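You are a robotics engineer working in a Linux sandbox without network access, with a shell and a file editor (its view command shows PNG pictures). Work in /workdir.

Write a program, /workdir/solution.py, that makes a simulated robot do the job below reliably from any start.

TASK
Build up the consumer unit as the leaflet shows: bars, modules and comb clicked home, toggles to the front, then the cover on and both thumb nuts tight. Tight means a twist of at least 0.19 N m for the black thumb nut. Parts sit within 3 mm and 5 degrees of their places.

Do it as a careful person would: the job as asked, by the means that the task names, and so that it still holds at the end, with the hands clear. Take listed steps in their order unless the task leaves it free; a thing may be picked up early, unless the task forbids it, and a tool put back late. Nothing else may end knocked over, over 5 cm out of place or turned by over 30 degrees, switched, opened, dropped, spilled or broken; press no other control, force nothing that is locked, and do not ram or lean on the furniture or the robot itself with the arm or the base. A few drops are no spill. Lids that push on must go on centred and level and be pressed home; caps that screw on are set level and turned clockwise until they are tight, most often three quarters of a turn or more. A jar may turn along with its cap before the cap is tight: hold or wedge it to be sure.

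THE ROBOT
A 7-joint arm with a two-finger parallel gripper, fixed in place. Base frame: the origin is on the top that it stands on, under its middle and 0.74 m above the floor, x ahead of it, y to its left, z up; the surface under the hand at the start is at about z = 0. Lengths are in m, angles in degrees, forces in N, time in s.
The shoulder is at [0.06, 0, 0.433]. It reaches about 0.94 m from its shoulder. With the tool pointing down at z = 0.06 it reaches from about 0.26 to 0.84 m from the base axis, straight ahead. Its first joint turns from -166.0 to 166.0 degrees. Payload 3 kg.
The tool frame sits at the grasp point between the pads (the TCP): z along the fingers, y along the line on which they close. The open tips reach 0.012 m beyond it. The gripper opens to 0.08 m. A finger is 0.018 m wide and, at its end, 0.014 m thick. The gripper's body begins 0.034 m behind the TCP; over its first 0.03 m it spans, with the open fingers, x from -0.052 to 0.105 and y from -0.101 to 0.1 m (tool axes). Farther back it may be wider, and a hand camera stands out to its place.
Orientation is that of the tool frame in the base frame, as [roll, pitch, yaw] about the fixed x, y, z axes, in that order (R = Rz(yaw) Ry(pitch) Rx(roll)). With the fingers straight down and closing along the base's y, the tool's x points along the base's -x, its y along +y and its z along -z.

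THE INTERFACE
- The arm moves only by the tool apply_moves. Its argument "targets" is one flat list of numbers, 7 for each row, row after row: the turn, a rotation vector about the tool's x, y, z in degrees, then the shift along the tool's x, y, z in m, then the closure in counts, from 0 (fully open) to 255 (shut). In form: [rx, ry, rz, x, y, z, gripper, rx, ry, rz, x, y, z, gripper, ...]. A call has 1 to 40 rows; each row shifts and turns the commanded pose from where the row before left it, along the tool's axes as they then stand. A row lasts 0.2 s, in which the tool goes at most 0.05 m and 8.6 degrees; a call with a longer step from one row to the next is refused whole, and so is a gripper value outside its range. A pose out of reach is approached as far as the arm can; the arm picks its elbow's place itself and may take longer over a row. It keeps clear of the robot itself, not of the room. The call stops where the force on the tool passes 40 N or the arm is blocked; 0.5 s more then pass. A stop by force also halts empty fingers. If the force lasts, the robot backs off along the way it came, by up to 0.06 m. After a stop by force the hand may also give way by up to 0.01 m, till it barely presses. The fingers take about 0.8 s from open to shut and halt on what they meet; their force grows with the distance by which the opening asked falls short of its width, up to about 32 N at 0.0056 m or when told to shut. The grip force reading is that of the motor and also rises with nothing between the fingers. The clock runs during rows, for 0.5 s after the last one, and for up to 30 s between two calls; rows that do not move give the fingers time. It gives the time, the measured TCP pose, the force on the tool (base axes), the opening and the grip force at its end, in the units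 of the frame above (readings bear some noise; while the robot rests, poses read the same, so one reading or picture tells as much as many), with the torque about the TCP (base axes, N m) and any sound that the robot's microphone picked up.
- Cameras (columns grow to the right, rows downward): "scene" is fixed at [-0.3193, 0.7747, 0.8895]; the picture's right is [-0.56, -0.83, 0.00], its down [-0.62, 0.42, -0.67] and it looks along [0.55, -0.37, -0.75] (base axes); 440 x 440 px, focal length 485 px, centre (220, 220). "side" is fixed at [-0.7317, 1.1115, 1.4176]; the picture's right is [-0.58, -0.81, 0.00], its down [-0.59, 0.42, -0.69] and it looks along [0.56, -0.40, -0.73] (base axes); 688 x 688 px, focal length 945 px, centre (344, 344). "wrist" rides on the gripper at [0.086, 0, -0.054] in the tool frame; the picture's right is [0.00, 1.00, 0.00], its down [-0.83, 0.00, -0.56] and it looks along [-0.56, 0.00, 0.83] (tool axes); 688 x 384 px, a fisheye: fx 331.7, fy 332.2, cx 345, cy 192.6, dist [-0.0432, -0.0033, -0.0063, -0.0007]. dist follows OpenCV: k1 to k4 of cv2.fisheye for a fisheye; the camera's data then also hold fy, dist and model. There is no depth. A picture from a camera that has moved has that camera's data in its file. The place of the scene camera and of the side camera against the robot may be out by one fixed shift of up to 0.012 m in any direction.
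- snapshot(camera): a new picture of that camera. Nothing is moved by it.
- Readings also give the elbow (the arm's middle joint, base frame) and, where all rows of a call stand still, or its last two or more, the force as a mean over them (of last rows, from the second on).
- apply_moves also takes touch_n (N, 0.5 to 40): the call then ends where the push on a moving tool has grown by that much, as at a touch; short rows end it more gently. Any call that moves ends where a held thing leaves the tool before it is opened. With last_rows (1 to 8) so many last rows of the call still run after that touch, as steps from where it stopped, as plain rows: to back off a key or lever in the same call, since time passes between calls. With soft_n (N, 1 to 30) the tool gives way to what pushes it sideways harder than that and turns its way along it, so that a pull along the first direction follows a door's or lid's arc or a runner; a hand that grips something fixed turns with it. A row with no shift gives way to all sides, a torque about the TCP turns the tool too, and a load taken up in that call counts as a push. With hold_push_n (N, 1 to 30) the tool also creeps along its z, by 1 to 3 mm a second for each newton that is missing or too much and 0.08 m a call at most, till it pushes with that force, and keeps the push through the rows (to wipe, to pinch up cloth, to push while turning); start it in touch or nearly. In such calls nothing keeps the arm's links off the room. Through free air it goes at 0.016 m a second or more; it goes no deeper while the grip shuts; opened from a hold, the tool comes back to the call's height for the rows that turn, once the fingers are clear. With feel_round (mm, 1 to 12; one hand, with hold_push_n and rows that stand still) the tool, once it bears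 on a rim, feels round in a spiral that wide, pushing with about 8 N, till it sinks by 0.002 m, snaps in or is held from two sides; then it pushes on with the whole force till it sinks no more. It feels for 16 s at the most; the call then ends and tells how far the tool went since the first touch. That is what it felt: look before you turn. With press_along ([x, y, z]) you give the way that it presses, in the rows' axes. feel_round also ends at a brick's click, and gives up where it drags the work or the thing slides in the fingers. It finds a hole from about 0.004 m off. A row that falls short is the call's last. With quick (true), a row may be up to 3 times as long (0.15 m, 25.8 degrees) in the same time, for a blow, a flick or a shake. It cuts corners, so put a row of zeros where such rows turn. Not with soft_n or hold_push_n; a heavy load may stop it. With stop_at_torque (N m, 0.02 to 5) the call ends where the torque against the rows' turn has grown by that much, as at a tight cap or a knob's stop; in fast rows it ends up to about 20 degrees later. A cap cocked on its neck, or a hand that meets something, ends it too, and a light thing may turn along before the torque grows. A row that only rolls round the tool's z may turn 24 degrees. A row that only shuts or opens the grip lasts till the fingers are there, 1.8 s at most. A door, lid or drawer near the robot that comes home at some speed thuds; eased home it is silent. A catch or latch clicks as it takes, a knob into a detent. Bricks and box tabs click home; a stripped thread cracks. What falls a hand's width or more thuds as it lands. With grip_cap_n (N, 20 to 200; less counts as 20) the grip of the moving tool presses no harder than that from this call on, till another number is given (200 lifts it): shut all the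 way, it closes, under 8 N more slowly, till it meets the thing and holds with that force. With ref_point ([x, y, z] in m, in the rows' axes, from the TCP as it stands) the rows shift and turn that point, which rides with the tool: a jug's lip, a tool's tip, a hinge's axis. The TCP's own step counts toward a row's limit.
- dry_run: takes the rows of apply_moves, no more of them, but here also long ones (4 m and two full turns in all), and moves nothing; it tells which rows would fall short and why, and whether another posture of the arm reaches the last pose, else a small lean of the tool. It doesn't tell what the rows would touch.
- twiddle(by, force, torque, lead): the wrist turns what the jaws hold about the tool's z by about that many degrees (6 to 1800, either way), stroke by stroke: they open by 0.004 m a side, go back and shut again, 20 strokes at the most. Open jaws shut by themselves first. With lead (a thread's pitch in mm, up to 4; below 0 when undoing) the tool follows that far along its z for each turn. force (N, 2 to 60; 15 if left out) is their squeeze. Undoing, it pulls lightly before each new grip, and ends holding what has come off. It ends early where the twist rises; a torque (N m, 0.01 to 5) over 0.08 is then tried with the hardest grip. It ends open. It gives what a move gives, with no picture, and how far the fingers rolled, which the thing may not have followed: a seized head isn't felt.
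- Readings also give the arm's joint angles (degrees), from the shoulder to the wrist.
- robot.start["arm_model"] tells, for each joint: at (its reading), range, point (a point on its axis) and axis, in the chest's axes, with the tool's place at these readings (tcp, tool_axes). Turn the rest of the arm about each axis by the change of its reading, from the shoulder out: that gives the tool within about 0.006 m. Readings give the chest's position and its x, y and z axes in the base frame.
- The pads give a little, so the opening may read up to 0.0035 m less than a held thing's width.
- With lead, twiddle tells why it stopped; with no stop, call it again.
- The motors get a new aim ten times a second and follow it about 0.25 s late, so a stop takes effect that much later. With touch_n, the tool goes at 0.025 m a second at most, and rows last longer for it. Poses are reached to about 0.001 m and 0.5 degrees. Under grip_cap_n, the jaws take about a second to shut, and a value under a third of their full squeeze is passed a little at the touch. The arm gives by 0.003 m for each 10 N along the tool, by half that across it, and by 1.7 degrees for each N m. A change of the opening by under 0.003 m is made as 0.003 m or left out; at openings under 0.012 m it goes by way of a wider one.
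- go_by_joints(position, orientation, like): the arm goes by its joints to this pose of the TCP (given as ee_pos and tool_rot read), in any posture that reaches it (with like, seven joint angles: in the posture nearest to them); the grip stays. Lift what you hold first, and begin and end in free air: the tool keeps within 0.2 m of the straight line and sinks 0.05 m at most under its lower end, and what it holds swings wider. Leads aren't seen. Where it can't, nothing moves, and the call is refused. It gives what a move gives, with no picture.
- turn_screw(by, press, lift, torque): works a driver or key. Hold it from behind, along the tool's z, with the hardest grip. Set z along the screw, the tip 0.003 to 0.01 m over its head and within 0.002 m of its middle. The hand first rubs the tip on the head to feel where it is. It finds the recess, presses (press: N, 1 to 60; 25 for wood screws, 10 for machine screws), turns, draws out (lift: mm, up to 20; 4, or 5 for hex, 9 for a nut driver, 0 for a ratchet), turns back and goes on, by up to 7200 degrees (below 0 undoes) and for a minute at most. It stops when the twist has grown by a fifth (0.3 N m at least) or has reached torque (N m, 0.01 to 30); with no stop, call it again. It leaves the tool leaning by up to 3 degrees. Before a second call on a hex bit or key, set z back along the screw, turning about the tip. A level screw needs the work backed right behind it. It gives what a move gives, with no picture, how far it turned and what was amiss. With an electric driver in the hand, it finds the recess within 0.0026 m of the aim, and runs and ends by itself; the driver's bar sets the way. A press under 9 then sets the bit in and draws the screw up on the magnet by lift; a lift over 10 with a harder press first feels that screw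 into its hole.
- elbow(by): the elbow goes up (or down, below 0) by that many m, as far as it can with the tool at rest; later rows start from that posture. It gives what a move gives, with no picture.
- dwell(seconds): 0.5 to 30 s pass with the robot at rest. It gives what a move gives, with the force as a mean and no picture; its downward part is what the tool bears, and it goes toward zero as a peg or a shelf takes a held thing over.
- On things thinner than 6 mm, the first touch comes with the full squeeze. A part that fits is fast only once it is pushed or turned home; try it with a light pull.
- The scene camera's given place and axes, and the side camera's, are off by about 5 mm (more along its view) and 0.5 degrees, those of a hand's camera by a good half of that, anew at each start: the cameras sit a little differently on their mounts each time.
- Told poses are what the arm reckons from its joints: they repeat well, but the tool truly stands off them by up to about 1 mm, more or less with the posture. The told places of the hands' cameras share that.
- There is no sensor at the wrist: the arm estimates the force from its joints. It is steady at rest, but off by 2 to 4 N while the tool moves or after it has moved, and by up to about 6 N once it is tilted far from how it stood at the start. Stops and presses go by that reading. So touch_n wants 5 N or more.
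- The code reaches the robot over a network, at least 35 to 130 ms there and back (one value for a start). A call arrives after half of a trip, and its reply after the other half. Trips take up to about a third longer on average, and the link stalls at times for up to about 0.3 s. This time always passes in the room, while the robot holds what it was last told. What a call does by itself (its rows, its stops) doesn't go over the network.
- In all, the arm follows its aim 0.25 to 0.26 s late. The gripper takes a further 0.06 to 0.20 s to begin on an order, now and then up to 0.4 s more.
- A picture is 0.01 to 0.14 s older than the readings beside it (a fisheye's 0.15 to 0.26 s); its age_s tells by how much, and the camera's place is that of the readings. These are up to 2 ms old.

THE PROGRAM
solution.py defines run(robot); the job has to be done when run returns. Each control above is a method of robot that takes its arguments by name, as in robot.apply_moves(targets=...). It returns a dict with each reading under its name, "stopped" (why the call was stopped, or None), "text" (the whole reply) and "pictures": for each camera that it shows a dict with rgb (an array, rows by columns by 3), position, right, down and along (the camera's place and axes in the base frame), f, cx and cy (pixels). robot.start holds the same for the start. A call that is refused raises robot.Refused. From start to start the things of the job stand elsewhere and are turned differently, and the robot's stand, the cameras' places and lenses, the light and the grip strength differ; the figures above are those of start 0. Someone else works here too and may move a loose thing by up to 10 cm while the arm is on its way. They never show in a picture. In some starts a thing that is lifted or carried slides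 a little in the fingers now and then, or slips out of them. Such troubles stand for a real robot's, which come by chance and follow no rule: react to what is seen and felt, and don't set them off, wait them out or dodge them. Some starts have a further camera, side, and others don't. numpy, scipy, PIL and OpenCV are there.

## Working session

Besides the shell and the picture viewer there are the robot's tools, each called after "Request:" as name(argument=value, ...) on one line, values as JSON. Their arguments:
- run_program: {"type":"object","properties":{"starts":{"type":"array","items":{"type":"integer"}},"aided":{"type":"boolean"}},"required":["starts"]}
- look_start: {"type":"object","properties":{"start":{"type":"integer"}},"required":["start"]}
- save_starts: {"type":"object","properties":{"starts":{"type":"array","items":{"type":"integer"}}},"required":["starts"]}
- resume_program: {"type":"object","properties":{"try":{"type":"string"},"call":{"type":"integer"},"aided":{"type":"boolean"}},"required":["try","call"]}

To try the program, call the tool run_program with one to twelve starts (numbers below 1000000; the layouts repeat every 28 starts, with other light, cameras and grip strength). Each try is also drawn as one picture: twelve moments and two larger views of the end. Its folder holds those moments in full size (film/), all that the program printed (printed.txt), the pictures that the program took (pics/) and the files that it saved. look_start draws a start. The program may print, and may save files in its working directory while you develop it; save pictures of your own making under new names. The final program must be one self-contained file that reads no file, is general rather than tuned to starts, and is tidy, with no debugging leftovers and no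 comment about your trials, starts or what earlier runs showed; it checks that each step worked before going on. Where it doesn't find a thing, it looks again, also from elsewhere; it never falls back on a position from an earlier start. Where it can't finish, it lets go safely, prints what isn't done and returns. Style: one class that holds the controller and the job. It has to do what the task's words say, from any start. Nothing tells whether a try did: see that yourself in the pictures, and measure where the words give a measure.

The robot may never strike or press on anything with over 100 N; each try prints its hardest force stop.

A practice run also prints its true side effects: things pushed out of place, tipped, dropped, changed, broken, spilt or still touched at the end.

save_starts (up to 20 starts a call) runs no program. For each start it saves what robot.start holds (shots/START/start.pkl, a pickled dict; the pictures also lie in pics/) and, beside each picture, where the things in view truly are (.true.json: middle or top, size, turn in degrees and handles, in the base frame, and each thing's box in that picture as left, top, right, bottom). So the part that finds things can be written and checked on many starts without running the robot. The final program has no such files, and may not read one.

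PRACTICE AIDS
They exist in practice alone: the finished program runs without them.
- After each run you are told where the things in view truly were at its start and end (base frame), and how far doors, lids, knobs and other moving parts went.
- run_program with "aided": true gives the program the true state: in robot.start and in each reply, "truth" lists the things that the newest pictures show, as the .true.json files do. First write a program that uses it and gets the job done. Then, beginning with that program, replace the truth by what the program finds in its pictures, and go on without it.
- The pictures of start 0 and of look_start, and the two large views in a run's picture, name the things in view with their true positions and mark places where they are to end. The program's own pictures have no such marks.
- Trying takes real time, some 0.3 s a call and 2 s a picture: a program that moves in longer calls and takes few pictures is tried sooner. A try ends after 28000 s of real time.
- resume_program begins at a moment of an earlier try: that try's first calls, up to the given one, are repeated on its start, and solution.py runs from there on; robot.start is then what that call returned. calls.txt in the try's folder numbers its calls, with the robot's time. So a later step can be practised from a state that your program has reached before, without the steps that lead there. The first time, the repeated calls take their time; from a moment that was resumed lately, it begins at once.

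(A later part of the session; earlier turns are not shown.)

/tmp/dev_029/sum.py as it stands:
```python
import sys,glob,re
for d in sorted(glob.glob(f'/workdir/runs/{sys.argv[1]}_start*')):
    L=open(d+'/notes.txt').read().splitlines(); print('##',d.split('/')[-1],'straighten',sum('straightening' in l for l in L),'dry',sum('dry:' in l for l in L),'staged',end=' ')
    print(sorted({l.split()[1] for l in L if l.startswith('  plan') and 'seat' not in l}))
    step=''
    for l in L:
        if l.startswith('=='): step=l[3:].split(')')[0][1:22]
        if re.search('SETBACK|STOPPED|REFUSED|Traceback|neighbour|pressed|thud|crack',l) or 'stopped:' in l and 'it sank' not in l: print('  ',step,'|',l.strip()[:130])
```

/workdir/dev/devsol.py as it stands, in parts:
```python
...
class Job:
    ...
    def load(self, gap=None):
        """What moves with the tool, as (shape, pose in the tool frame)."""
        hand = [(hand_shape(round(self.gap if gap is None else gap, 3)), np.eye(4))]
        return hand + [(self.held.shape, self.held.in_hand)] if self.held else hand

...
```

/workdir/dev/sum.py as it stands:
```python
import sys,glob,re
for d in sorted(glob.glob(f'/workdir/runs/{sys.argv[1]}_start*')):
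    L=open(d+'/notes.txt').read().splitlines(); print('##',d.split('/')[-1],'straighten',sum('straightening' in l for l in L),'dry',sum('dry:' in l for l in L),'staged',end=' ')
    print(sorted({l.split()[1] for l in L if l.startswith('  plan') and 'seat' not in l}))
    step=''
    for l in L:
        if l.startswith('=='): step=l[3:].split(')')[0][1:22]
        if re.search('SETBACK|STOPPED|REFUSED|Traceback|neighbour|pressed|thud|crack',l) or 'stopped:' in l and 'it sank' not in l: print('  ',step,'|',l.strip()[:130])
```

Request:
run_program(starts=[17,21,22,23,24])

```text
start 17: the program ran to its end; ended at 1427 s after 603 calls; force stops 1, the hardest at 40 N; side effects: none; picture: runs/030_start17/film.png
truly, at the start (base frame, m): consumer unit middle [0.294, -0.378, 0.045], turned 176.0 degrees; white front cover middle [-0.103, -0.316, 0.031], turned -89.0 degrees; main isolator middle [0.542, -0.35, 0.037], turned -179.0 degrees; trip module middle [0.607, -0.401, 0.037], turned -179.0 degrees; blue breaker middle [0.525, -0.222, 0.037], turned 165.0 degrees; blue breaker middle [0.575, -0.125, 0.037], turned 145.0 degrees; yellow breaker middle [0.58, -0.226, 0.037], turned -173.0 degrees; green breaker middle [0.647, -0.223, 0.037], turned -164.0 degrees; yellow breaker middle [0.729, -0.152, 0.037], turned 171.0 degrees; green breaker middle [0.66, -0.36, 0.037], turned -168.0 degrees; blank module middle [0.767, -0.363, 0.033], turned -176.0 degrees; blue neutral bar middle [0.349, -0.118, 0.013], turned -166.0 degrees; green earth bar middle [0.278, -0.231, 0.013], turned -171.0 degrees; orange busbar comb middle [0.207, -0.182, 0.02], turned -177.0 degrees; black thumb nut middle [0.021, -0.291, 0.008], turned -155.0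 degrees; black thumb nut middle [0.038, -0.238, 0.008], turned -170.0 degrees
truly, at the end (base frame, m): consumer unit middle [0.293, -0.378, 0.045], turned 176.0 degrees; white front cover middle [0.293, -0.378, 0.062], turned -4.0 degrees; main isolator middle [0.384, -0.383, 0.062], turned 176.0 degrees; trip module middle [0.344, -0.381, 0.062], turned 176.0 degrees; blue breaker middle [0.293, -0.378, 0.062], turned 176.0 degrees; blue breaker middle [0.313, -0.379, 0.062], turned 176.0 degrees; yellow breaker middle [0.273, -0.377, 0.062], turned 176.0 degrees; green breaker middle [0.253, -0.376, 0.062], turned 176.0 degrees; yellow breaker middle [0.234, -0.374, 0.062], turned 176.0 degrees; green breaker middle [0.214, -0.373, 0.062], turned 176.0 degrees; blank module middle [0.194, -0.372, 0.058], turned 176.0 degrees; blue neutral bar middle [0.349, -0.441, 0.043], turned 176.0 degrees; green earth bar middle [0.23, -0.433, 0.043], turned 176.0 degrees; orange busbar comb middle [0.277, -0.33, 0.05], turned 176.0 degrees; black thumb nut middle [0.144, -0.368, 0.083], turned -135.0 degrees; black thumb nut middle [0.443, -0.387, 0.083], turned 84.0 degrees
Setback: the green breaker is no longer in the hand.
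Setback: the green breaker is no longer in the hand.
Setback: the green breaker is no longer in the hand.
Setback: the yellow breaker is no longer in the hand.
Setback: the yellow breaker is no longer in the hand.
Setback: the blank module is no longer in the hand.
The consumer unit is built up.
time 1426.6 calls 603 cpu 183 MB 361

start 21: the program ran to its end; ended at 1155 s after 514 calls; force stops 0; side effects: none; picture: runs/030_start21/film.png
truly, at the start (base frame, m): consumer unit middle [0.472, -0.042, 0.045], turned -137.0 degrees; white front cover middle [0.195, -0.283, 0.031], turned -44.0 degrees; main isolator middle [0.652, 0.098, 0.037], turned -140.0 degrees; trip module middle [0.679, 0.189, 0.037], turned -122.0 degrees; blue breaker middle [0.552, 0.19, 0.037], turned -135.0 degrees; blue breaker middle [0.667, 0.298, 0.037], turned -129.0 degrees; yellow breaker middle [0.576, 0.239, 0.037], turned -133.0 degrees; green breaker middle [0.575, 0.311, 0.037], turned -121.0 degrees; yellow breaker middle [0.791, 0.304, 0.037], turned -117.0 degrees; green breaker middle [0.793, 0.148, 0.037], turned -122.0 degrees; blank module middle [0.768, 0.246, 0.033], turned -147.0 degrees; blue neutral bar middle [0.326, 0.184, 0.013], turned -128.0 degrees; green earth bar middle [0.416, 0.146, 0.013], turned -141.0 degrees; orange busbar comb middle [0.209, 0.015, 0.02], turned -111.0 degrees; black thumb nut middle [0.182, -0.103, 0.008], turned -115.0 degrees; black thumb nut middle [0.31, -0.207, 0.008], turned -104.0 degrees
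truly, at the end (base frame, m): consumer unit middle [0.471, -0.041, 0.045], turned -137.0 degrees; white front cover middle [0.471, -0.043, 0.062], turned 43.0 degrees; main isolator middle [0.537, 0.02, 0.062], turned -137.0 degrees; trip module middle [0.508, -0.007, 0.062], turned -137.0 degrees; blue breaker middle [0.486, -0.028, 0.062], turned -137.0 degrees; blue breaker middle [0.471, -0.042, 0.062], turned -137.0 degrees; yellow breaker middle [0.457, -0.056, 0.062], turned -137.0 degrees; green breaker middle [0.442, -0.069, 0.062], turned -137.0 degrees; yellow breaker middle [0.428, -0.083, 0.062], turned -137.0 degrees; green breaker middle [0.413, -0.097, 0.062], turned -137.0 degrees; blank module middle [0.398, -0.11, 0.058], turned -137.0 degrees; blue neutral bar middle [0.556, -0.044, 0.043], turned -137.0 degrees; green earth bar middle [0.468, -0.126, 0.043], turned -137.0 degrees; orange busbar comb middle [0.425, -0.021, 0.05], turned -137.0 degrees; black thumb nut middle [0.58, 0.061, 0.083], turned 166.0 degrees; black thumb nut middle [0.362, -0.144, 0.083], turned -117.0 degrees
Setback: the fingers closed to 0 mm on the neutral bar.
The consumer unit is built up.
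time 1154.7 calls 514 cpu 92 MB 365

start 22: the program ran to its end; ended at 1342 s after 628 calls; force stops 0; side effects: none; picture: runs/030_start22/film.png
truly, at the start (base frame, m): consumer unit middle [0.456, -0.05, 0.045], turned -140.0 degrees; white front cover middle [0.171, -0.263, 0.031], turned -41.0 degrees; main isolator middle [0.66, 0.103, 0.037], turned -152.0 degrees; trip module middle [0.695, 0.186, 0.037], turned -138.0 degrees; blue breaker middle [0.501, 0.246, 0.037], turned -145.0 degrees; blue breaker middle [0.595, 0.366, 0.037], turned -129.0 degrees; yellow breaker middle [0.59, 0.234, 0.037], turned -138.0 degrees; green breaker middle [0.593, 0.306, 0.037], turned -131.0 degrees; yellow breaker middle [0.723, 0.358, 0.037], turned -142.0 degrees; green breaker middle [0.716, 0.238, 0.037], turned -135.0 degrees; blank module middle [0.782, 0.08, 0.033], turned -135.0 degrees; blue neutral bar middle [0.434, 0.189, 0.013], turned -142.0 degrees; green earth bar middle [0.346, 0.111, 0.013], turned -136.0 degrees; orange busbar comb middle [0.231, -0.021, 0.02], turned -130.0 degrees; black thumb nut middle [0.23, -0.144, 0.008], turned -140.0 degrees; black thumb nut middle [0.324, -0.237, 0.008], turned -125.0 degrees
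truly, at the end (base frame, m): consumer unit middle [0.452, -0.05, 0.045], turned -140.0 degrees; white front cover middle [0.452, -0.051, 0.062], turned 40.0 degrees; main isolator middle [0.521, 0.007, 0.062], turned -140.0 degrees; trip module middle [0.49, -0.018, 0.062], turned -140.0 degrees; blue breaker middle [0.467, -0.038, 0.062], turned -140.0 degrees; blue breaker middle [0.452, -0.051, 0.062], turned -140.0 degrees; yellow breaker middle [0.437, -0.064, 0.062], turned -140.0 degrees; green breaker middle [0.421, -0.076, 0.062], turned -140.0 degrees; yellow breaker middle [0.406, -0.089, 0.062], turned -140.0 degrees; green breaker middle [0.39, -0.102, 0.062], turned -140.0 degrees; blank module middle [0.375, -0.115, 0.058], turned -140.0 degrees; blue neutral bar middle [0.536, -0.058, 0.043], turned -140.0 degrees; green earth bar middle [0.444, -0.135, 0.043], turned -140.0 degrees; orange busbar comb middle [0.407, -0.027, 0.05], turned -140.0 degrees; black thumb nut middle [0.336, -0.146, 0.083], turned 122.0 degrees; black thumb nut middle [0.567, 0.045, 0.083], turned 175.0 degrees
Setback: the neutral bar is no longer in the hand.
Setback: the blue breaker is no longer in the hand.
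The consumer unit is built up.
time 1341.9 calls 628 cpu 122 MB 364

start 23: the program ran to its end; ended at 1191 s after 496 calls; force stops 0; side effects: none; picture: runs/030_start23/film.png
truly, at the start (base frame, m): consumer unit middle [0.452, -0.036, 0.045], turned -133.0 degrees; white front cover middle [0.247, -0.366, 0.031], turned -57.0 degrees; main isolator middle [0.653, 0.096, 0.037], turned -130.0 degrees; trip module middle [0.742, 0.135, 0.037], turned -131.0 degrees; blue breaker middle [0.519, 0.209, 0.037], turned -128.0 degrees; blue breaker middle [0.649, 0.32, 0.037], turned -136.0 degrees; yellow breaker middle [0.568, 0.227, 0.037], turned -135.0 degrees; green breaker middle [0.503, 0.303, 0.037], turned -114.0 degrees; yellow breaker middle [0.674, 0.362, 0.037], turned -129.0 degrees; green breaker middle [0.826, 0.149, 0.037], turned -147.0 degrees; blank module middle [0.763, 0.306, 0.033], turned -136.0 degrees; blue neutral bar middle [0.294, 0.136, 0.013], turned -170.0 degrees; green earth bar middle [0.357, 0.063, 0.013], turned -148.0 degrees; orange busbar comb middle [0.224, -0.049, 0.02], turned -143.0 degrees; black thumb nut middle [0.267, -0.163, 0.008], turned -148.0 degrees; black thumb nut middle [0.352, -0.267, 0.008], turned -128.0 degrees
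truly, at the end (base frame, m): consumer unit middle [0.451, -0.036, 0.045], turned -133.0 degrees; white front cover middle [0.451, -0.037, 0.062], turned 47.0 degrees; main isolator middle [0.513, 0.03, 0.062], turned -133.0 degrees; trip module middle [0.485, 0.001, 0.062], turned -133.0 degrees; blue breaker middle [0.465, -0.022, 0.062], turned -133.0 degrees; blue breaker middle [0.451, -0.036, 0.062], turned -133.0 degrees; yellow breaker middle [0.437, -0.051, 0.062], turned -133.0 degrees; green breaker middle [0.424, -0.065, 0.062], turned -133.0 degrees; yellow breaker middle [0.41, -0.08, 0.062], turned -133.0 degrees; green breaker middle [0.396, -0.095, 0.062], turned -133.0 degrees; blank module middle [0.383, -0.109, 0.058], turned -133.0 degrees; blue neutral bar middle [0.536, -0.033, 0.043], turned -133.0 degrees; green earth bar middle [0.453, -0.121, 0.043], turned -133.0 degrees; orange busbar comb middle [0.403, -0.019, 0.05], turned -133.0 degrees; black thumb nut middle [0.553, 0.074, 0.083], turned 167.0 degrees; black thumb nut middle [0.348, -0.145, 0.083], turned -133.0 degrees
Setback: the fingers closed to 0 mm on the thumb nut.
The consumer unit is built up.
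time 1190.8 calls 496 cpu 125 MB 367

start 24: the program ran to its end; ended at 1659 s after 726 calls; force stops 1, the hardest at 40 N; side effects: none; picture: runs/030_start24/film.png
truly, at the start (base frame, m): consumer unit middle [0.464, -0.056, 0.045], turned -133.0 degrees; white front cover middle [0.195, -0.278, 0.031], turned -49.0 degrees; main isolator middle [0.671, 0.092, 0.037], turned -152.0 degrees; trip module middle [0.727, 0.148, 0.037], turned -143.0 degrees; blue breaker middle [0.537, 0.209, 0.037], turned -143.0 degrees; blue breaker middle [0.545, 0.361, 0.037], turned -121.0 degrees; yellow breaker middle [0.478, 0.289, 0.037], turned -138.0 degrees; green breaker middle [0.586, 0.257, 0.037], turned -161.0 degrees; yellow breaker middle [0.663, 0.327, 0.037], turned -112.0 degrees; green breaker middle [0.822, 0.16, 0.037], turned -132.0 degrees; blank module middle [0.764, 0.251, 0.033], turned -105.0 degrees; blue neutral bar middle [0.455, 0.154, 0.013], turned -151.0 degrees; green earth bar middle [0.364, 0.089, 0.013], turned -119.0 degrees; orange busbar comb middle [0.266, 0.118, 0.02], turned -109.0 degrees; black thumb nut middle [0.243, -0.07, 0.008], turned -129.0 degrees; black thumb nut middle [0.308, -0.214, 0.008], turned -125.0 degrees
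truly, at the end (base frame, m): consumer unit middle [0.461, -0.056, 0.045], turned -134.0 degrees; white front cover middle [0.461, -0.058, 0.062], turned 46.0 degrees; main isolator middle [0.524, 0.009, 0.062], turned -134.0 degrees; trip module middle [0.496, -0.019, 0.062], turned -134.0 degrees; blue breaker middle [0.476, -0.042, 0.062], turned -134.0 degrees; blue breaker middle [0.462, -0.056, 0.062], turned -134.0 degrees; yellow breaker middle [0.448, -0.07, 0.062], turned -134.0 degrees; green breaker middle [0.434, -0.085, 0.062], turned -134.0 degrees; yellow breaker middle [0.42, -0.099, 0.062], turned -134.0 degrees; green breaker middle [0.406, -0.114, 0.062], turned -134.0 degrees; blank module middle [0.393, -0.128, 0.058], turned -134.0 degrees; blue neutral bar middle [0.546, -0.054, 0.043], turned -134.0 degrees; green earth bar middle [0.463, -0.141, 0.043], turned -134.0 degrees; orange busbar comb middle [0.414, -0.038, 0.05], turned -134.0 degrees; black thumb nut middle [0.358, -0.164, 0.083], turned 138.0 degrees; black thumb nut middle [0.565, 0.052, 0.083], turned 90.0 degrees
Setback: the trip module is no longer in the hand.
Setback: the trip module is no longer in the hand.
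Setback: the blue breaker is no longer in the hand.
Setback: the hand cannot get at the blue breaker.
Setback: the yellow breaker is no longer in the hand.
Setback: the blank module is no longer in the hand.
The consumer unit is built up.
time 1659.3 calls 726 cpu 205 MB 392
```

```bash
cd /workdir && python3 dev/ch.py 030_start17 030_start21 030_start22 030_start23 030_start24; python3 dev/sum.py 030 | cut -c1-170
```

```text
## 030_start17
yellow breaker@307: g60/0>seat STOPPED: STOPPED IN ROW 13: THE 
green breaker@338: g60/0>seat !is no longer in hand! <p49 0.51 644,-438,9 t90 r1> g60/0>z9 !is no longer in hand! <p53 0.55 607,-491,9 t90 r1> g76/5>z9 g60/25>z0 !is no longer in hand! <p59 0.63 572,-162,9 t90 r1> g60/25>z0 g60/0>seat
yellow breaker@606: g60/0>seat !is no longer in hand! <p69 0.49 729,-152,0 t0 r0> THUD g60/0>seat !is no longer in hand! <p73 0.46 680,-210,0 t0 r0> g60/0>seat
blank module@783: THUD g60/15>z0 !is no longer in hand! <p85 0.74 570,-209,0 t0 r0> g60/0>seat
cover@924: thumb:g33/30>z0 g27/0>seat
## 030_start21
neutral bar@106: g30/0>seat !fingers closed to 0 mm on ! <p20 0.43 350,274,0 t0 r0> g30/0>seat
yellow breaker@467: g60/15>z0 g60/0>seat
comb@592: g46/50>z0 g46/0>seat
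cover@654: thumb:g41/45>z0 g27/0>seat
## 030_start22
neutral bar@88: g30/0>seat !is no longer in hand! <p20 0.56 438,179,7 t90 r2> g42/0>z7 g42/30>z45 g30/60>z0 g30/0>seat
blue breaker@397: g60/0>seat !is no longer in hand! <p53 0.57 501,246,0 t0 r0> g60/0>seat
comb@681: g46/40>z0 g46/0>seat
cover@752: thumb:g41/5>z0 thumb:g41/0>z0 g27/5>seat
thumb nut@1110: g41/0>seat STRAIGHTENING [-68.5, 32.4, 51.7 STRAIGHTENING [-67.8, 31.7, 50.7
## 030_start23
comb@536: g28/45>z0 g46/0>seat
cover@600: thumb:g41/10>z0 !fingers closed to 0 mm on ! <p84 0.78 247,-366,0 t0 r0> thumb:g41/5>z0 g27/0>seat
## 030_start24
trip module@225: g60/0>seat !is no longer in hand! <p37 0.65 739,122,19 t90 r1> g60/25>z0 !is no longer in hand! <p41 0.65 738,121,19 t90 r1> g60/25>z0 g60/0>seat
blue breaker@425: g60/0>seat STOPPED: STOPPED IN ROW 12: THE 
blue breaker@459: THUD g60/0>seat !is no longer in hand! <p56 0.6 560,359,9 t90 r1> !cannot get at ! <p59 0.57 560,359,9 t90 r1> green:g60/0>z0 g60/0>z9 g60/25>z0 g60/0>seat
yellow breaker@739: THUD g60/0>seat !is no longer in hand! <p85 0.4 626,143,0 t0 r0> g60/0>seat
blank module@872: THUD g60/0>seat !is no longer in hand! <p97 0.59 718,216,9 t90 r1> g60/25>z0 g60/0>seat
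comb@1000: g46/30>z0 g46/0>seat
cover@1077: thumb:g41/30>z0 thumb:g41/5>z0 g27/0>seat
## 030_start17 straighten 0 dry 0 staged ['blank', 'comb', 'green', 'thumb']
   'yellow breaker', (20 | stopped: stopped in row 13: the force on the tool passed its limit at 40 N (the readings are from after the stop); the  [1.0, -1.1
   'green breaker', (40, | SETBACK the green breaker is no longer in the hand
   'green breaker', (40, | SETBACK the green breaker is no longer in the hand
   'green breaker', (40, | SETBACK the green breaker is no longer in the hand
   'yellow breaker', (60 | SETBACK the yellow breaker is no longer in the hand
   'yellow breaker', (60 | heard thud
   'yellow breaker', (60 | SETBACK the yellow breaker is no longer in the hand
   'blank module', (100, | heard thud
   'blank module', (100, | SETBACK the blank module is no longer in the hand
## 030_start21 straighten 0 dry 0 staged ['comb', 'thumb', 'yellow']
   'neutral bar', (-60,  | SETBACK the fingers closed to 0 mm on the neutral bar
## 030_start22 straighten 2 dry 3 staged ['comb', 'neutral', 'thumb']
   'neutral bar', (-60,  | SETBACK the neutral bar is no longer in the hand
   'blue breaker', (-20, | SETBACK the blue breaker is no longer in the hand
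   'thumb nut', (150, 0, | stopped: ['row 3 (row 3: joint 6, 7 at its end (1 is at the shoulder); short by 0.023 m and 1.0 degrees)'] [-0.5, -1.1, -1.5]
   'thumb nut', (150, 0, | stopped: ['row 3 (row 3: joint 6, 7 at its end (1 is at the shoulder); short by 0.029 m and 0.0 degrees)'] [0.3, -0.2, -0.6]
## 030_start23 straighten 0 dry 0 staged ['comb', 'thumb']
   'cover', (0, 0, 30.5 | SETBACK the fingers closed to 0 mm on the thumb nut
## 030_start24 straighten 0 dry 0 staged ['blank', 'blue', 'comb', 'green', 'thumb', 'trip']
   'trip module', (-50,  | SETBACK the trip module is no longer in the hand
   'trip module', (-50,  | SETBACK the trip module is no longer in the hand
   'blue breaker', (-20, | stopped: stopped in row 12: the force on the tool passed its limit at 40 N (the readings are from after the stop); the  [-0.4, 0.5
   'blue breaker', (0, 0 | heard thud
   'blue breaker', (0, 0 | SETBACK the blue breaker is no longer in the hand
   'blue breaker', (0, 0 | SETBACK the hand cannot get at the blue breaker
   'yellow breaker', (60 | heard thud
   'yellow breaker', (60 | SETBACK the yellow breaker is no longer in the hand
   'blank module', (100, | heard thud
   'blank module', (100, | SETBACK the blank module is no longer in the hand
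```

View /workdir/runs/030_start17/film.png

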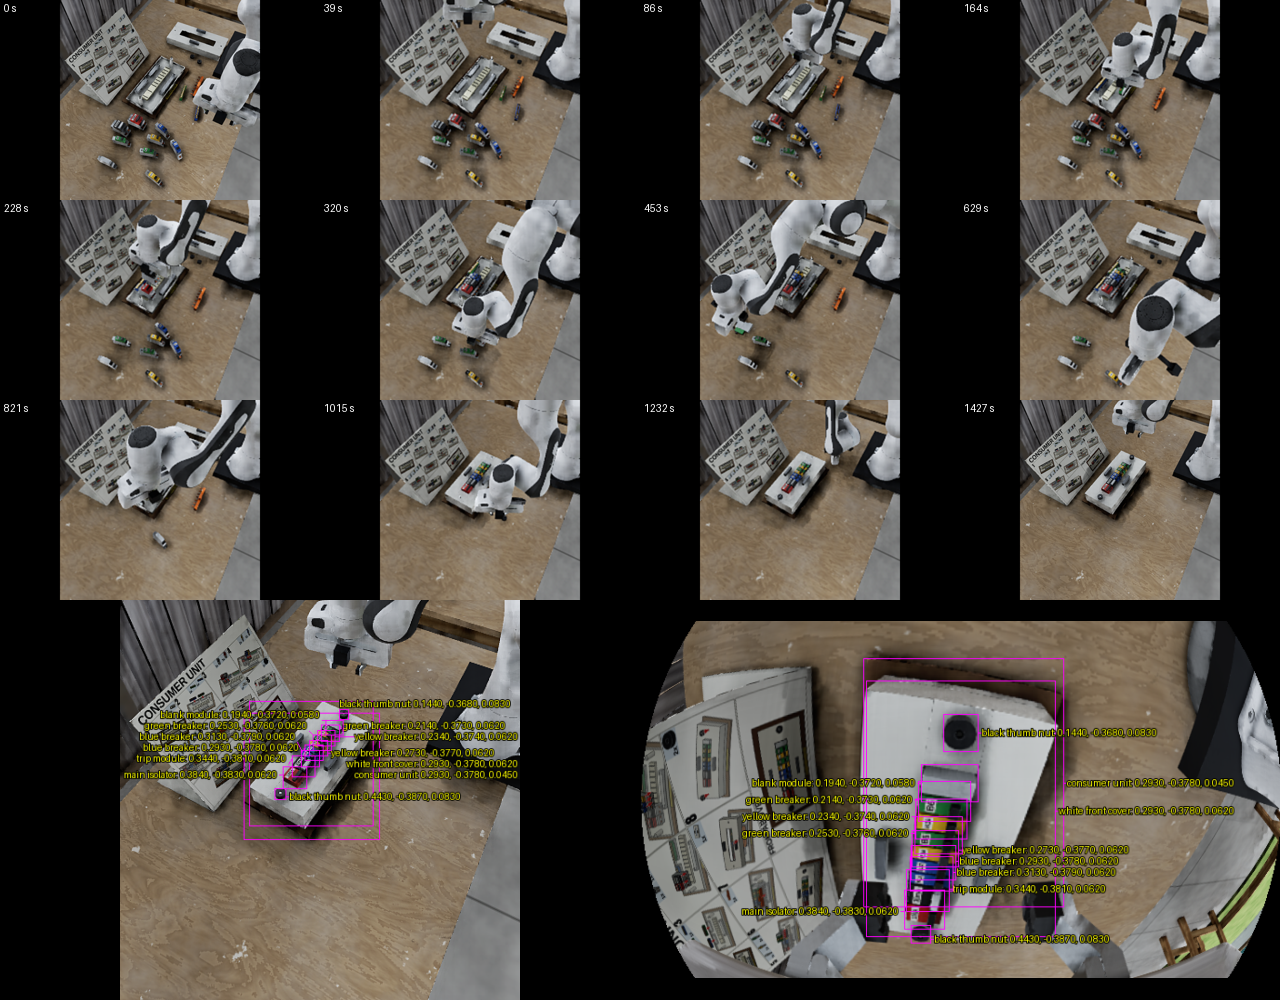

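```bash
cd /workdir && grep -n "thumb nut', (150" -A45 runs/030_start22/notes.txt | cut -c1-230 | head -60; cat > /tmp/a.py <<'E'
import json,glob,collections
c=collections.Counter()
for s in range(28):
    best=[]
    for f in glob.glob(f'/workdir/shots/{s}/pics/*.true.json'):
        d=json.load(open(f)); d=d if isinstance(d,list) else d.get('things',d)
        n=tuple(t['name'][:6] for t in d if 'breaker' in t['name'] or 'module' in t['name'] or 'isol' in t['name'])
        if len(n)>len(best): best=n
    c[best]+=1
print(c)
E
python3 /tmp/a.py
```

```text
429:== ('thumb nut', (150, 0, 74.8)) 0 1109.9 [-19.1, 27.9, 20.7, 133.2, -26.1, 22.4, -70.7]
430-   call 575 cpu 116
431-  plan thumb nut -0.35 [  0.4  -91.43   0.01  42.05   0.     0.  ] 0.041 seat [ 0.  0. 20.] [ 0.  0. 20.]
432-   [pic 120 ]
433-  search thumb nut [(0.54, (49, -400, 0, -147), 0, 0)]
434-  plan thumb nut -0.36 [  0.4  -91.54   0.01  46.54   0.     0.  ] 0.041 seat [ 0.  0. 20.] [ 0.  0. 20.]
435-   [pic 121 ]
436-   in hand [-0.76 -0.56  0.42  0.32 -1.2  -0.03] 0.63 
437-   unit [ 0.37  0.04 -0.    0.    0.    0.49] 0.82
438-   [pic 122 ]
439-   in hand [ 0.4   0.07  0.06 -0.22  0.5  -0.  ] 0.72 
440-   error [ 0.52 -0.63 -0.26 -0.62 -0.36  0.33] 0.68 unit [-0.11  0.19  0.18  0.11 -0.   -0.15]
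441-   [pic 123 ]
442-   in hand [-0.02  0.01  0.15  0.13  0.08 -0.  ] 0.7 
443-   error [-0.64 -0.62 -0.09 -0.1  -0.65 -0.19] 0.67 unit [-0.06  0.1   0.11  0.16 -0.06 -0.12]
444-   [pic 124 ]
445-   in hand [-0.73  0.11  0.3  -0.15 -0.8   0.01] 0.71 
446-   error [ 0.04  0.89  0.1   0.4   0.53 -0.23] 0.92 unit [ 0.01  0.03  0.01  0.13 -0.07 -0.08]
447-   [pic 125 ]
448-   in hand [ 0.53 -0.18 -0.24 -0.05  0.08 -0.02] 0.72 
449-   error [ 0.11 -0.58 -0.1  -0.    0.34  0.19] 0.61 unit [-0.14  0.15  0.32  0.13 -0.02 -0.13]
450-   [pic 126 ]
451-   in hand [ 0.17  0.07 -0.08 -0.03  0.24 -0.01] 0.71 
452-   error [ 0.11 -0.7  -0.12 -0.2   0.18  0.19] 0.72 unit [-0.13  0.16  0.23  0.13 -0.03 -0.13]
453-   [pic 127 ]
454-   in hand [-0.42  0.1  -0.07 -0.29 -0.11  0.  ] 0.71 
455-   error [ 0.01  0.53 -0.09 -0.41 -0.05  0.2 ] 0.56 unit [-0.11  0.36  0.05  0.14 -0.05 -0.15]
456-   lowered [-0.03  1.67  6.61 -0.27 -0.19  0.21] [-0.7, 0.3, 2.0] None
457-   stopped: stopped in row 6: it sank and bears again, or is held from two sides; the commanded pose is now the measured o [-0.5, 1.2, 2.9]
458-   felt [ 0.16  1.64  6.61 -0.48 -0.12  0.1 ] stopped in row 6: it sank and bears again, or is held from two sides; the commanded pose is now the measured one [-0.5, 1.2, 2.9]
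459-   rolled 178.2563882321667 [   1.47   -0.34    5.8     2.62   -3.76 -178.23] None [-0.9, -1.8, 6.6]
460-   twiddle None 900.0 [-1.12  1.72 15.11] [-91.22   0.3   -0.11] 0.0394 [-40.5, 31.4, 25.1, 146.1, 110.8, -13.4, -10.9]
461-   twiddle None 900.0 [-0.92  1.12 14.41] [-91.34  -0.29   0.31] 0.0391 [-45.3, 32.9, 30.2, 147.3, 103.4, -16.5, -3.8]
462-   twiddle the twist at the wrist rose to the torque asked for 194.0 [-1.22  1.72 16.71] [-47.31   0.41  -0.3 ] 0.0394 [-38.1, 31.0, 22.0, 144.2, 119.8, -12.5, -64.2]
463-   twiddle the twist at the wrist rose to the torque asked for 55.0 [-1.02  1.82 17.01] [78.66 -0.   -0.  ] 0.0384 [-54.8, 35.3, 39.0, 149.4, 94.6, -21.4, -167.1]
464-   [pic 128 ]
465-   seated [ 0.88  0.9  -0.48 -0.36 -0.67  0.  ] 0.74
466-straightening [-68.5, 32.4, 51.7, 136.6, 128.8, -32.8, -206.1] [-68.7, 32.4, 51.8, 136.7, 128.8, -32.8, -206.1] (372, -165, 170, -129)
467-   stopped: ['row 3 (row 3: joint 6, 7 at its end (1 is at the shoulder); short by 0.023 m and 1.0 degrees)'] [-0.5, -1.1, -1.5]
468-straightened [-67.8, 31.7, 50.7, 135.1, 131.4, -32.7, -209.0] None
469-straightening [-67.8, 31.7, 50.7, 135.1, 131.4, -32.7, -209.0] [-67.9, 31.7, 50.7, 135.2, 131.4, -32.7, -209.0] (379, -168, 175, -129)
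470-   stopped: ['row 3 (row 3: joint 6, 7 at its end (1 is at the shoulder); short by 0.029 m and 0.0 degrees)'] [0.3, -0.2, -0.6]
471-straightened [-27.6, -13.1, -0.1, 141.3, -0.2, 51.7, -78.4] None
Counter({('main i', 'trip m', 'blue b', 'blue b', 'yellow', 'green ', 'yellow', 'green ', 'blank '): 28})
```

Request:
run_program(starts=[25,26,27,20,11,43])

```text
start 25: the program ran to its end; ended at 1523 s after 616 calls; force stops 0; side effects: none; picture: runs/031_start25/film.png
truly, at the start (base frame, m): consumer unit middle [0.466, -0.053, 0.045], turned -140.0 degrees; white front cover middle [0.226, -0.355, 0.031], turned -54.0 degrees; main isolator middle [0.637, 0.128, 0.037], turned -143.0 degrees; trip module middle [0.739, 0.143, 0.037], turned -140.0 degrees; blue breaker middle [0.559, 0.197, 0.037], turned -134.0 degrees; blue breaker middle [0.648, 0.285, 0.037], turned -132.0 degrees; yellow breaker middle [0.589, 0.23, 0.037], turned -140.0 degrees; green breaker middle [0.449, 0.277, 0.037], turned -107.0 degrees; yellow breaker middle [0.703, 0.343, 0.037], turned -159.0 degrees; green breaker middle [0.729, 0.226, 0.037], turned -138.0 degrees; blank module middle [0.827, 0.231, 0.033], turned -159.0 degrees; blue neutral bar middle [0.348, 0.197, 0.013], turned -152.0 degrees; green earth bar middle [0.372, 0.12, 0.013], turned -105.0 degrees; orange busbar comb middle [0.234, 0.019, 0.02], turned -110.0 degrees; black thumb nut middle [0.231, -0.156, 0.008], turned -110.0 degrees; black thumb nut middle [0.275, -0.184, 0.008], turned -162.0 degrees
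truly, at the end (base frame, m): consumer unit middle [0.466, -0.054, 0.045], turned -140.0 degrees; white front cover middle [0.466, -0.054, 0.062], turned 40.0 degrees; main isolator middle [0.535, 0.005, 0.062], turned -140.0 degrees; trip module middle [0.504, -0.021, 0.062], turned -140.0 degrees; blue breaker middle [0.481, -0.041, 0.062], turned -140.0 degrees; blue breaker middle [0.466, -0.054, 0.062], turned -140.0 degrees; yellow breaker middle [0.451, -0.067, 0.062], turned -140.0 degrees; green breaker middle [0.435, -0.08, 0.062], turned -140.0 degrees; yellow breaker middle [0.42, -0.093, 0.062], turned -140.0 degrees; green breaker middle [0.405, -0.106, 0.062], turned -140.0 degrees; blank module middle [0.39, -0.119, 0.058], turned -140.0 degrees; blue neutral bar middle [0.55, -0.061, 0.043], turned -140.0 degrees; green earth bar middle [0.458, -0.138, 0.043], turned 40.0 degrees; orange busbar comb middle [0.42, -0.031, 0.05], turned -140.0 degrees; black thumb nut middle [0.58, 0.043, 0.083], turned 132.0 degrees; black thumb nut middle [0.351, -0.151, 0.083], turned -171.0 degrees
Setback: the earth bar is no longer in the hand.
Setback: the blank module is no longer in the hand.
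Setback: the thumb nut is no longer in the hand.
Setback: the cover is no longer in the hand.
The consumer unit is built up.
time 1522.9 calls 616 cpu 152 MB 395

start 26: the program ran to its end; ended at 1072 s after 456 calls; force stops 0; side effects: none; picture: runs/031_start26/film.png
truly, at the start (base frame, m): consumer unit middle [0.335, 0.299, 0.045], turned -89.0 degrees; white front cover middle [0.344, -0.106, 0.031], turned 3.0 degrees; main isolator middle [0.397, 0.542, 0.037], turned -76.0 degrees; trip module middle [0.393, 0.618, 0.037], turned -100.0 degrees; blue breaker middle [0.158, 0.52, 0.037], turned -101.0 degrees; blue breaker middle [0.119, 0.648, 0.037], turned -109.0 degrees; yellow breaker middle [0.167, 0.576, 0.037], turned -80.0 degrees; green breaker middle [0.255, 0.63, 0.037], turned -72.0 degrees; yellow breaker middle [0.19, 0.75, 0.037], turned -89.0 degrees; green breaker middle [0.366, 0.676, 0.037], turned -93.0 degrees; blank module middle [0.486, 0.675, 0.033], turned -82.0 degrees; blue neutral bar middle [0.092, 0.346, 0.013], turned -120.0 degrees; green earth bar middle [0.168, 0.319, 0.013], turned -55.0 degrees; orange busbar comb middle [0.176, 0.165, 0.02], turned -94.0 degrees; black thumb nut middle [0.309, 0.066, 0.008], turned -110.0 degrees; black thumb nut middle [0.407, 0.043, 0.008], turned -102.0 degrees
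truly, at the end (base frame, m): consumer unit middle [0.333, 0.297, 0.045], turned -89.0 degrees; white front cover middle [0.334, 0.296, 0.062], turned 91.0 degrees; main isolator middle [0.331, 0.388, 0.062], turned -89.0 degrees; trip module middle [0.332, 0.347, 0.062], turned -88.0 degrees; blue breaker middle [0.333, 0.317, 0.062], turned -89.0 degrees; blue breaker middle [0.333, 0.297, 0.062], turned -89.0 degrees; yellow breaker middle [0.334, 0.277, 0.062], turned -89.0 degrees; green breaker middle [0.334, 0.257, 0.062], turned -89.0 degrees; yellow breaker middle [0.335, 0.237, 0.062], turned -89.0 degrees; green breaker middle [0.335, 0.217, 0.062], turned -89.0 degrees; blank module middle [0.336, 0.197, 0.058], turned -89.0 degrees; blue neutral bar middle [0.391, 0.358, 0.043], turned -89.0 degrees; green earth bar middle [0.394, 0.238, 0.043], turned -89.0 degrees; orange busbar comb middle [0.287, 0.276, 0.05], turned -89.0 degrees; black thumb nut middle [0.336, 0.147, 0.083], turned -127.0 degrees; black thumb nut middle [0.329, 0.447, 0.083], turned -94.0 degrees
The consumer unit is built up.
time 1072.0 calls 456 cpu 76 MB 343

start 27: the program ran to its end; ended at 1111 s after 479 calls; force stops 1, the hardest at 40 N; side effects: none; picture: runs/031_start27/film.png
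truly, at the start (base frame, m): consumer unit middle [0.363, 0.309, 0.045], turned -90.0 degrees; white front cover middle [0.38, -0.081, 0.031], turned 2.0 degrees; main isolator middle [0.351, 0.541, 0.037], turned -88.0 degrees; trip module middle [0.465, 0.605, 0.037], turned -65.0 degrees; blue breaker middle [0.245, 0.52, 0.037], turned -90.0 degrees; blue breaker middle [0.136, 0.577, 0.037], turned -86.0 degrees; yellow breaker middle [0.249, 0.582, 0.037], turned -84.0 degrees; green breaker middle [0.13, 0.52, 0.037], turned -78.0 degrees; yellow breaker middle [0.212, 0.704, 0.037], turned -65.0 degrees; green breaker middle [0.319, 0.639, 0.037], turned -86.0 degrees; blank module middle [0.33, 0.764, 0.033], turned -100.0 degrees; blue neutral bar middle [0.092, 0.344, 0.013], turned -92.0 degrees; green earth bar middle [0.214, 0.41, 0.013], turned -69.0 degrees; orange busbar comb middle [0.187, 0.16, 0.02], turned -84.0 degrees; black thumb nut middle [0.257, 0.092, 0.008], turned -83.0 degrees; black thumb nut middle [0.446, 0.041, 0.008], turned -111.0 degrees
truly, at the end (base frame, m): consumer unit middle [0.362, 0.309, 0.045], turned -90.0 degrees; white front cover middle [0.363, 0.308, 0.062], turned 90.0 degrees; main isolator middle [0.362, 0.399, 0.062], turned -90.0 degrees; trip module middle [0.362, 0.359, 0.062], turned -90.0 degrees; blue breaker middle [0.362, 0.329, 0.062], turned -90.0 degrees; blue breaker middle [0.362, 0.309, 0.062], turned -90.0 degrees; yellow breaker middle [0.363, 0.289, 0.062], turned -90.0 degrees; green breaker middle [0.363, 0.269, 0.062], turned -90.0 degrees; yellow breaker middle [0.363, 0.249, 0.062], turned -90.0 degrees; green breaker middle [0.363, 0.229, 0.062], turned -90.0 degrees; blank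 module middle [0.363, 0.209, 0.058], turned -90.0 degrees; blue neutral bar middle [0.422, 0.369, 0.043], turned -90.0 degrees; green earth bar middle [0.422, 0.249, 0.043], turned -90.0 degrees; orange busbar comb middle [0.316, 0.288, 0.05], turned -90.0 degrees; black thumb nut middle [0.363, 0.159, 0.083], turned -142.0 degrees; black thumb nut middle [0.361, 0.459, 0.083], turned -89.0 degrees
The consumer unit is built up.
time 1111.1 calls 479 cpu 78 MB 340

start 20: the program ran to its end; ended at 1257 s after 528 calls; force stops 0; side effects: none; picture: runs/031_start20/film.png
truly, at the start (base frame, m): consumer unit middle [0.352, 0.282, 0.045], turned -92.0 degrees; white front cover middle [0.415, -0.079, 0.031], turned 8.0 degrees; main isolator middle [0.347, 0.525, 0.037], turned -89.0 degrees; trip module middle [0.406, 0.6, 0.037], turned -79.0 degrees; blue breaker middle [0.198, 0.527, 0.037], turned -79.0 degrees; blue breaker middle [0.219, 0.672, 0.037], turned -88.0 degrees; yellow breaker middle [0.282, 0.58, 0.037], turned -89.0 degrees; green breaker middle [0.121, 0.613, 0.037], turned -53.0 degrees; yellow breaker middle [0.243, 0.757, 0.037], turned -80.0 degrees; green breaker middle [0.305, 0.624, 0.037], turned -76.0 degrees; blank module middle [0.446, 0.732, 0.033], turned -118.0 degrees; blue neutral bar middle [0.134, 0.413, 0.013], turned -115.0 degrees; green earth bar middle [0.135, 0.283, 0.013], turned -91.0 degrees; orange busbar comb middle [0.175, 0.216, 0.02], turned -91.0 degrees; black thumb nut middle [0.287, 0.06, 0.008], turned -86.0 degrees; black thumb nut middle [0.389, 0.063, 0.008], turned -93.0 degrees
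truly, at the end (base frame, m): consumer unit middle [0.351, 0.282, 0.045], turned -92.0 degrees; white front cover middle [0.352, 0.282, 0.062], turned 88.0 degrees; main isolator middle [0.354, 0.372, 0.062], turned -92.0 degrees; trip module middle [0.353, 0.332, 0.062], turned -92.0 degrees; blue breaker middle [0.352, 0.302, 0.062], turned -92.0 degrees; blue breaker middle [0.352, 0.282, 0.062], turned -92.0 degrees; yellow breaker middle [0.351, 0.262, 0.062], turned -92.0 degrees; green breaker middle [0.35, 0.242, 0.062], turned -92.0 degrees; yellow breaker middle [0.349, 0.222, 0.062], turned -92.0 degrees; green breaker middle [0.349, 0.202, 0.062], turned -92.0 degrees; blank module middle [0.348, 0.182, 0.058], turned -92.0 degrees; blue neutral bar middle [0.413, 0.34, 0.043], turned -92.0 degrees; green earth bar middle [0.409, 0.22, 0.043], turned 88.0 degrees; orange busbar comb middle [0.304, 0.263, 0.05], turned -92.0 degrees; black thumb nut middle [0.346, 0.132, 0.083], turned -116.0 degrees; black thumb nut middle [0.356, 0.432, 0.083], turned 93.0 degrees
The consumer unit is built up.
time 1256.6 calls 528 cpu 83 MB 341

start 11: the program ran to its end; ended at 1126 s after 500 calls; force stops 0; side effects: none; picture: runs/031_start11/film.png
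truly, at the start (base frame, m): consumer unit middle [0.466, -0.056, 0.045], turned -135.0 degrees; white front cover middle [0.221, -0.34, 0.031], turned -57.0 degrees; main isolator middle [0.709, 0.047, 0.037], turned -174.0 degrees; trip module middle [0.65, 0.155, 0.037], turned -105.0 degrees; blue breaker middle [0.584, 0.129, 0.037], turned -135.0 degrees; blue breaker middle [0.59, 0.361, 0.037], turned -119.0 degrees; yellow breaker middle [0.562, 0.228, 0.037], turned -131.0 degrees; green breaker middle [0.592, 0.274, 0.037], turned -144.0 degrees; yellow breaker middle [0.675, 0.361, 0.037], turned -138.0 degrees; green breaker middle [0.779, 0.095, 0.037], turned -109.0 degrees; blank module middle [0.782, 0.239, 0.033], turned -157.0 degrees; blue neutral bar middle [0.332, 0.118, 0.013], turned -138.0 degrees; green earth bar middle [0.406, 0.107, 0.013], turned -108.0 degrees; orange busbar comb middle [0.21, -0.001, 0.02], turned -108.0 degrees; black thumb nut middle [0.298, -0.028, 0.008], turned -134.0 degrees; black thumb nut middle [0.23, -0.13, 0.008], turned -152.0 degrees
truly, at the end (base frame, m): consumer unit middle [0.466, -0.056, 0.045], turned -135.0 degrees; white front cover middle [0.467, -0.056, 0.062], turned 45.0 degrees; main isolator middle [0.53, 0.008, 0.062], turned -135.0 degrees; trip module middle [0.502, -0.02, 0.062], turned -135.0 degrees; blue breaker middle [0.481, -0.042, 0.062], turned -135.0 degrees; blue breaker middle [0.466, -0.056, 0.062], turned -135.0 degrees; yellow breaker middle [0.452, -0.071, 0.062], turned -135.0 degrees; green breaker middle [0.438, -0.085, 0.062], turned -135.0 degrees; yellow breaker middle [0.424, -0.099, 0.062], turned -135.0 degrees; green breaker middle [0.41, -0.113, 0.062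], turned -135.0 degrees; blank module middle [0.395, -0.127, 0.058], turned -135.0 degrees; blue neutral bar middle [0.551, -0.056, 0.043], turned -135.0 degrees; green earth bar middle [0.466, -0.141, 0.043], turned -135.0 degrees; orange busbar comb middle [0.419, -0.037, 0.05], turned -135.0 degrees; black thumb nut middle [0.36, -0.162, 0.083], turned -65.0 degrees; black thumb nut middle [0.572, 0.05, 0.083], turned -47.0 degrees
Setback: the thumb nut has slid too far in the fingers.
The consumer unit is built up.
time 1125.8 calls 500 cpu 95 MB 382

start 43: the program ran to its end; ended at 1721 s after 703 calls; force stops 0; side effects: none; picture: runs/031_start43/film.png
truly, at the start (base frame, m): consumer unit middle [0.44, -0.046, 0.045], turned -136.0 degrees; white front cover middle [0.225, -0.343, 0.031], turned -43.0 degrees; main isolator middle [0.622, 0.115, 0.037], turned -112.0 degrees; trip module middle [0.751, 0.104, 0.037], turned -153.0 degrees; blue breaker middle [0.529, 0.222, 0.037], turned -132.0 degrees; blue breaker middle [0.632, 0.319, 0.037], turned -139.0 degrees; yellow breaker middle [0.546, 0.275, 0.037], turned -135.0 degrees; green breaker middle [0.66, 0.195, 0.037], turned -135.0 degrees; yellow breaker middle [0.789, 0.308, 0.037], turned -151.0 degrees; green breaker middle [0.727, 0.217, 0.037], turned -124.0 degrees; blank module middle [0.768, 0.24, 0.033], turned -131.0 degrees; blue neutral bar middle [0.285, 0.153, 0.013], turned -164.0 degrees; green earth bar middle [0.386, 0.12, 0.013], turned -155.0 degrees; orange busbar comb middle [0.205, -0.008, 0.02], turned -153.0 degrees; black thumb nut middle [0.196, -0.13, 0.008], turned -114.0 degrees; black thumb nut middle [0.324, -0.247, 0.008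], turned -130.0 degrees
truly, at the end (base frame, m): consumer unit middle [0.438, -0.045, 0.045], turned -136.0 degrees; white front cover middle [0.438, -0.047, 0.062], turned 44.0 degrees; main isolator middle [0.503, 0.018, 0.062], turned -136.0 degrees; trip module middle [0.474, -0.01, 0.062], turned -136.0 degrees; blue breaker middle [0.452, -0.031, 0.062], turned -136.0 degrees; blue breaker middle [0.438, -0.045, 0.062], turned -136.0 degrees; yellow breaker middle [0.423, -0.059, 0.062], turned -136.0 degrees; green breaker middle [0.409, -0.073, 0.062], turned -136.0 degrees; yellow breaker middle [0.395, -0.087, 0.062], turned -136.0 degrees; green breaker middle [0.381, -0.1, 0.062], turned -136.0 degrees; blank module middle [0.367, -0.113, 0.058], turned -136.0 degrees; blue neutral bar middle [0.522, -0.047, 0.043], turned -136.0 degrees; green earth bar middle [0.436, -0.13, 0.043], turned -136.0 degrees; orange busbar comb middle [0.391, -0.025, 0.05], turned -136.0 degrees; black thumb nut middle [0.33, -0.149, 0.083], turned -122.0 degrees; black thumb nut middle [0.546, 0.059, 0.083], turned 72.0 degrees
Setback: the neutral bar is no longer in the hand.
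Setback: the main isolator is no longer in the hand.
Setback: the main isolator does not stay in sight.
Setback: the green breaker is no longer in the hand.
Setback: the hand cannot get at the green breaker.
The consumer unit is built up.
time 1720.8 calls 703 cpu 313 MB 373
```

```bash
cd /workdir; python3 dev/ch.py $(ls runs | grep ^031) | grep -E '^##|!|STRAI|THUD'
```

```text
## 031_start11
thumb nut@624: g41/0>seat !has slid too far in fingers! <p95 0.59 450,200,0 t0 r0> g41/0>seat
## 031_start20
## 031_start25
earth bar@148: THUD g30/0>seat !is no longer in hand! <p26 0.53 407,126,7 t90 r2> g42/30>z45 g30/60>z0 g30/0>seat
blank module@554: g60/15>z0 !is no longer in hand! <p75 0.78 810,211,9 t90 r1> g60/0>z9 g60/25>z0 g60/0>seat
cover@748: THUD thumb:g41/30>z0 !is no longer in hand! <p96 0.55 184,-137,0 t0 r0> thumb:g33/45>z0 THUD g27/0>seat !cover is no longer in hand! <p105 0.8 221,-353,0 t0 r0> g27/0>seat
## 031_start26
## 031_start27
## 031_start43
neutral bar@99: THUD g30/0>seat !is no longer in hand! <p21 0.42 477,169,0 t0 r0> g22/0>seat
main isolator@256: g60/0>seat !is no longer in hand! <p39 0.58 635,129,0 t0 r0> g60/0>seat !does not stay in sight! <p49 0.6 642,79,0 t0 r0> g60/0>seat
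green breaker@656: THUD g60/0>seat !is no longer in hand! <p78 0.53 734,223,0 t0 r0> !cannot get at ! <p81 0.51 661,191,9 t90 r1> g60/0>z0 g60/15>z9 g60/25>z0 g60/0>seat
```

```bash
cd /workdir && python3 - <<'E'
import json,glob
d=json.load(open(sorted(glob.glob('shots/0/pics/*side*.true.json'))[0]))
d=d if isinstance(d,list) else d
print(type(d), list(d) if isinstance(d,dict) else '')
for t in (d if isinstance(d,list) else d['things']):
    if 'cover' in t['name'] or 'unit' in t['name'] or 'earth' in t['name']: print(t)
E
grep -n "== ('cover" -A32 runs/031_start26/notes.txt | cut -c1-150; ls runs/031_start26/film | head -30
```

```text
<class 'dict'> ['time_s', 'things']
{'name': 'consumer unit', 'centre': [0.334, 0.3, 0.045], 'size': [0.37, 0.2, 0.089], 'yaw': -94.0, 'tilt': 0, 'foot_top_z': [0.0, 0.089], 'box': [260, 281, 464, 411]}
{'name': 'white front cover', 'centre': [0.375, -0.052, 0.031], 'size': [0.34, 0.16, 0.062], 'yaw': 1.0, 'tilt': 0, 'foot_top_z': [0.0, 0.062], 'handles': [[0.375, -0.107, 0.054], [0.374, 0.003, 0.054]], 'box': [403, 201, 553, 323]}
{'name': 'green earth bar', 'centre': [0.159, 0.312, 0.013], 'size': [0.09, 0.014, 0.026], 'yaw': -105.0, 'tilt': 0, 'foot_top_z': [0.0, 0.026], 'box': [389, 385, 434, 409]}
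269:== ('cover', (0, 0, 30.5)) 0 570.4 [65.3, 18.5, -5.7, 158.5, 34.8, 4.7, 24.1]
270-   call 347 cpu 62
271-  plan thumb nut 0.47 [ 0.26 15.24  0.01 74.76  0.    0.  ] 0.041 seat [ 15.77 -57.89   3.  ] [ 15.77 -57.89   3.  ]
272-  plan thumb nut -0.34 [ 0.35  7.32  0.01 52.68 -0.   -0.  ] 0.041 seat [ 0.  0. 20.] [ 0.  0. 20.]
273-  plan cover -0.33 [  0.33 -29.28   0.06  31.87  -0.     0.  ] 0.027 seat [ 0.  0. 20.] [ 0.  0. 20.]
274-   [pic 74 ]
275-  search cover [(0.81, (343, -105, 0, 3), 0, 0), (0.79, (343, -105, 0, -177), 0, 0), (0.66, (288, -108, 0, 3), 0, 0)]
276-  plan cover -1.33 [  0.33 -29.27   0.06  31.8    0.     0.  ] 0.027 seat [ 0.  0. 20.] [ 0.  0. 20.]
277-   [pic 75 ]
278-   in hand [ 0.71 -0.32  0.9   0.24  0.01 -0.09] 0.78 
279-   unit [ 0.4  -0.19  0.   -0.   -0.   -0.05] 0.46
280-   [pic 76 ]
281-   in hand [ 0.19  0.06 -0.59 -0.04 -0.1   0.01] 0.79 
282-   error [ 0.72  0.14 -0.31 -0.17  0.16 -0.26] 1.09 unit [ 0.02 -0.   -0.28 -0.07  0.07  0.13]
283-   [pic 77 ]
284-   in hand [ 0.39  0.11  0.36  0.01  0.06 -0.  ] 0.78 
285-   error [-0.81 -0.45  0.16 -0.1  -0.19  0.25] 1.18 unit [-0.3  -0.08 -0.08 -0.11  0.08  0.12]
286-   [pic 78 ]
287-   in hand [ 0.07  0.02  0.    0.01  0.   -0.03] 0.78 
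288-   error [ 0.26 -0.36 -0.5  -0.09 -0.21  0.23] 1.05 unit [-0.42 -0.25 -0.1  -0.1   0.07  0.11]
289-   [pic 79 ]
290-   in hand [-0.16  0.01  0.03  0.01 -0.05 -0.01] 0.79 
291-   error [ 0.33 -0.09 -0.39  0.16  0.35 -0.3 ] 1.0 unit [-0.22 -0.04  0.1  -0.07  0.08  0.13]
292-   [pic 80 ]
293-   in hand [-0.07 -0.32  0.11  0.01 -0.04  0.01] 0.78 
294-   error [-0.13  0.11  0.31 -0.05 -0.13  0.2 ] 0.69 unit [-0.27 -0.31 -0.06 -0.09  0.05  0.14]
295-   [pic 81 ]
296-   in hand [-0.01 -0.01  0.04 -0.09  0.04  0.  ] 0.79 
297-   error [ 0.29  0.29  0.77  0.15 -0.06 -0.29] 1.15 unit [-0.27 -0.25 -0.08 -0.1   0.06  0.12]
298-   lowered [ 0.15  0.14  0.66  0.25  0.04 -0.19] [-1.9, 0.8, -4.3] None
299-   lowered [ 0.45 -0.17  0.57 -0.05  0.04 -0.19] [-0.8, 0.5, -3.5] None
300-   [pic 82 ]
301-   seated [-0.28 -0.21  0.61  0.11  0.03 -0.28] 0.83
00_0s.png
01_38s.png
02_68s.png
03_128s.png
04_181s.png
05_226s.png
06_322s.png
07_400s.png
08_552s.png
09_804s.png
10_899s.png
11_1072s.png
```

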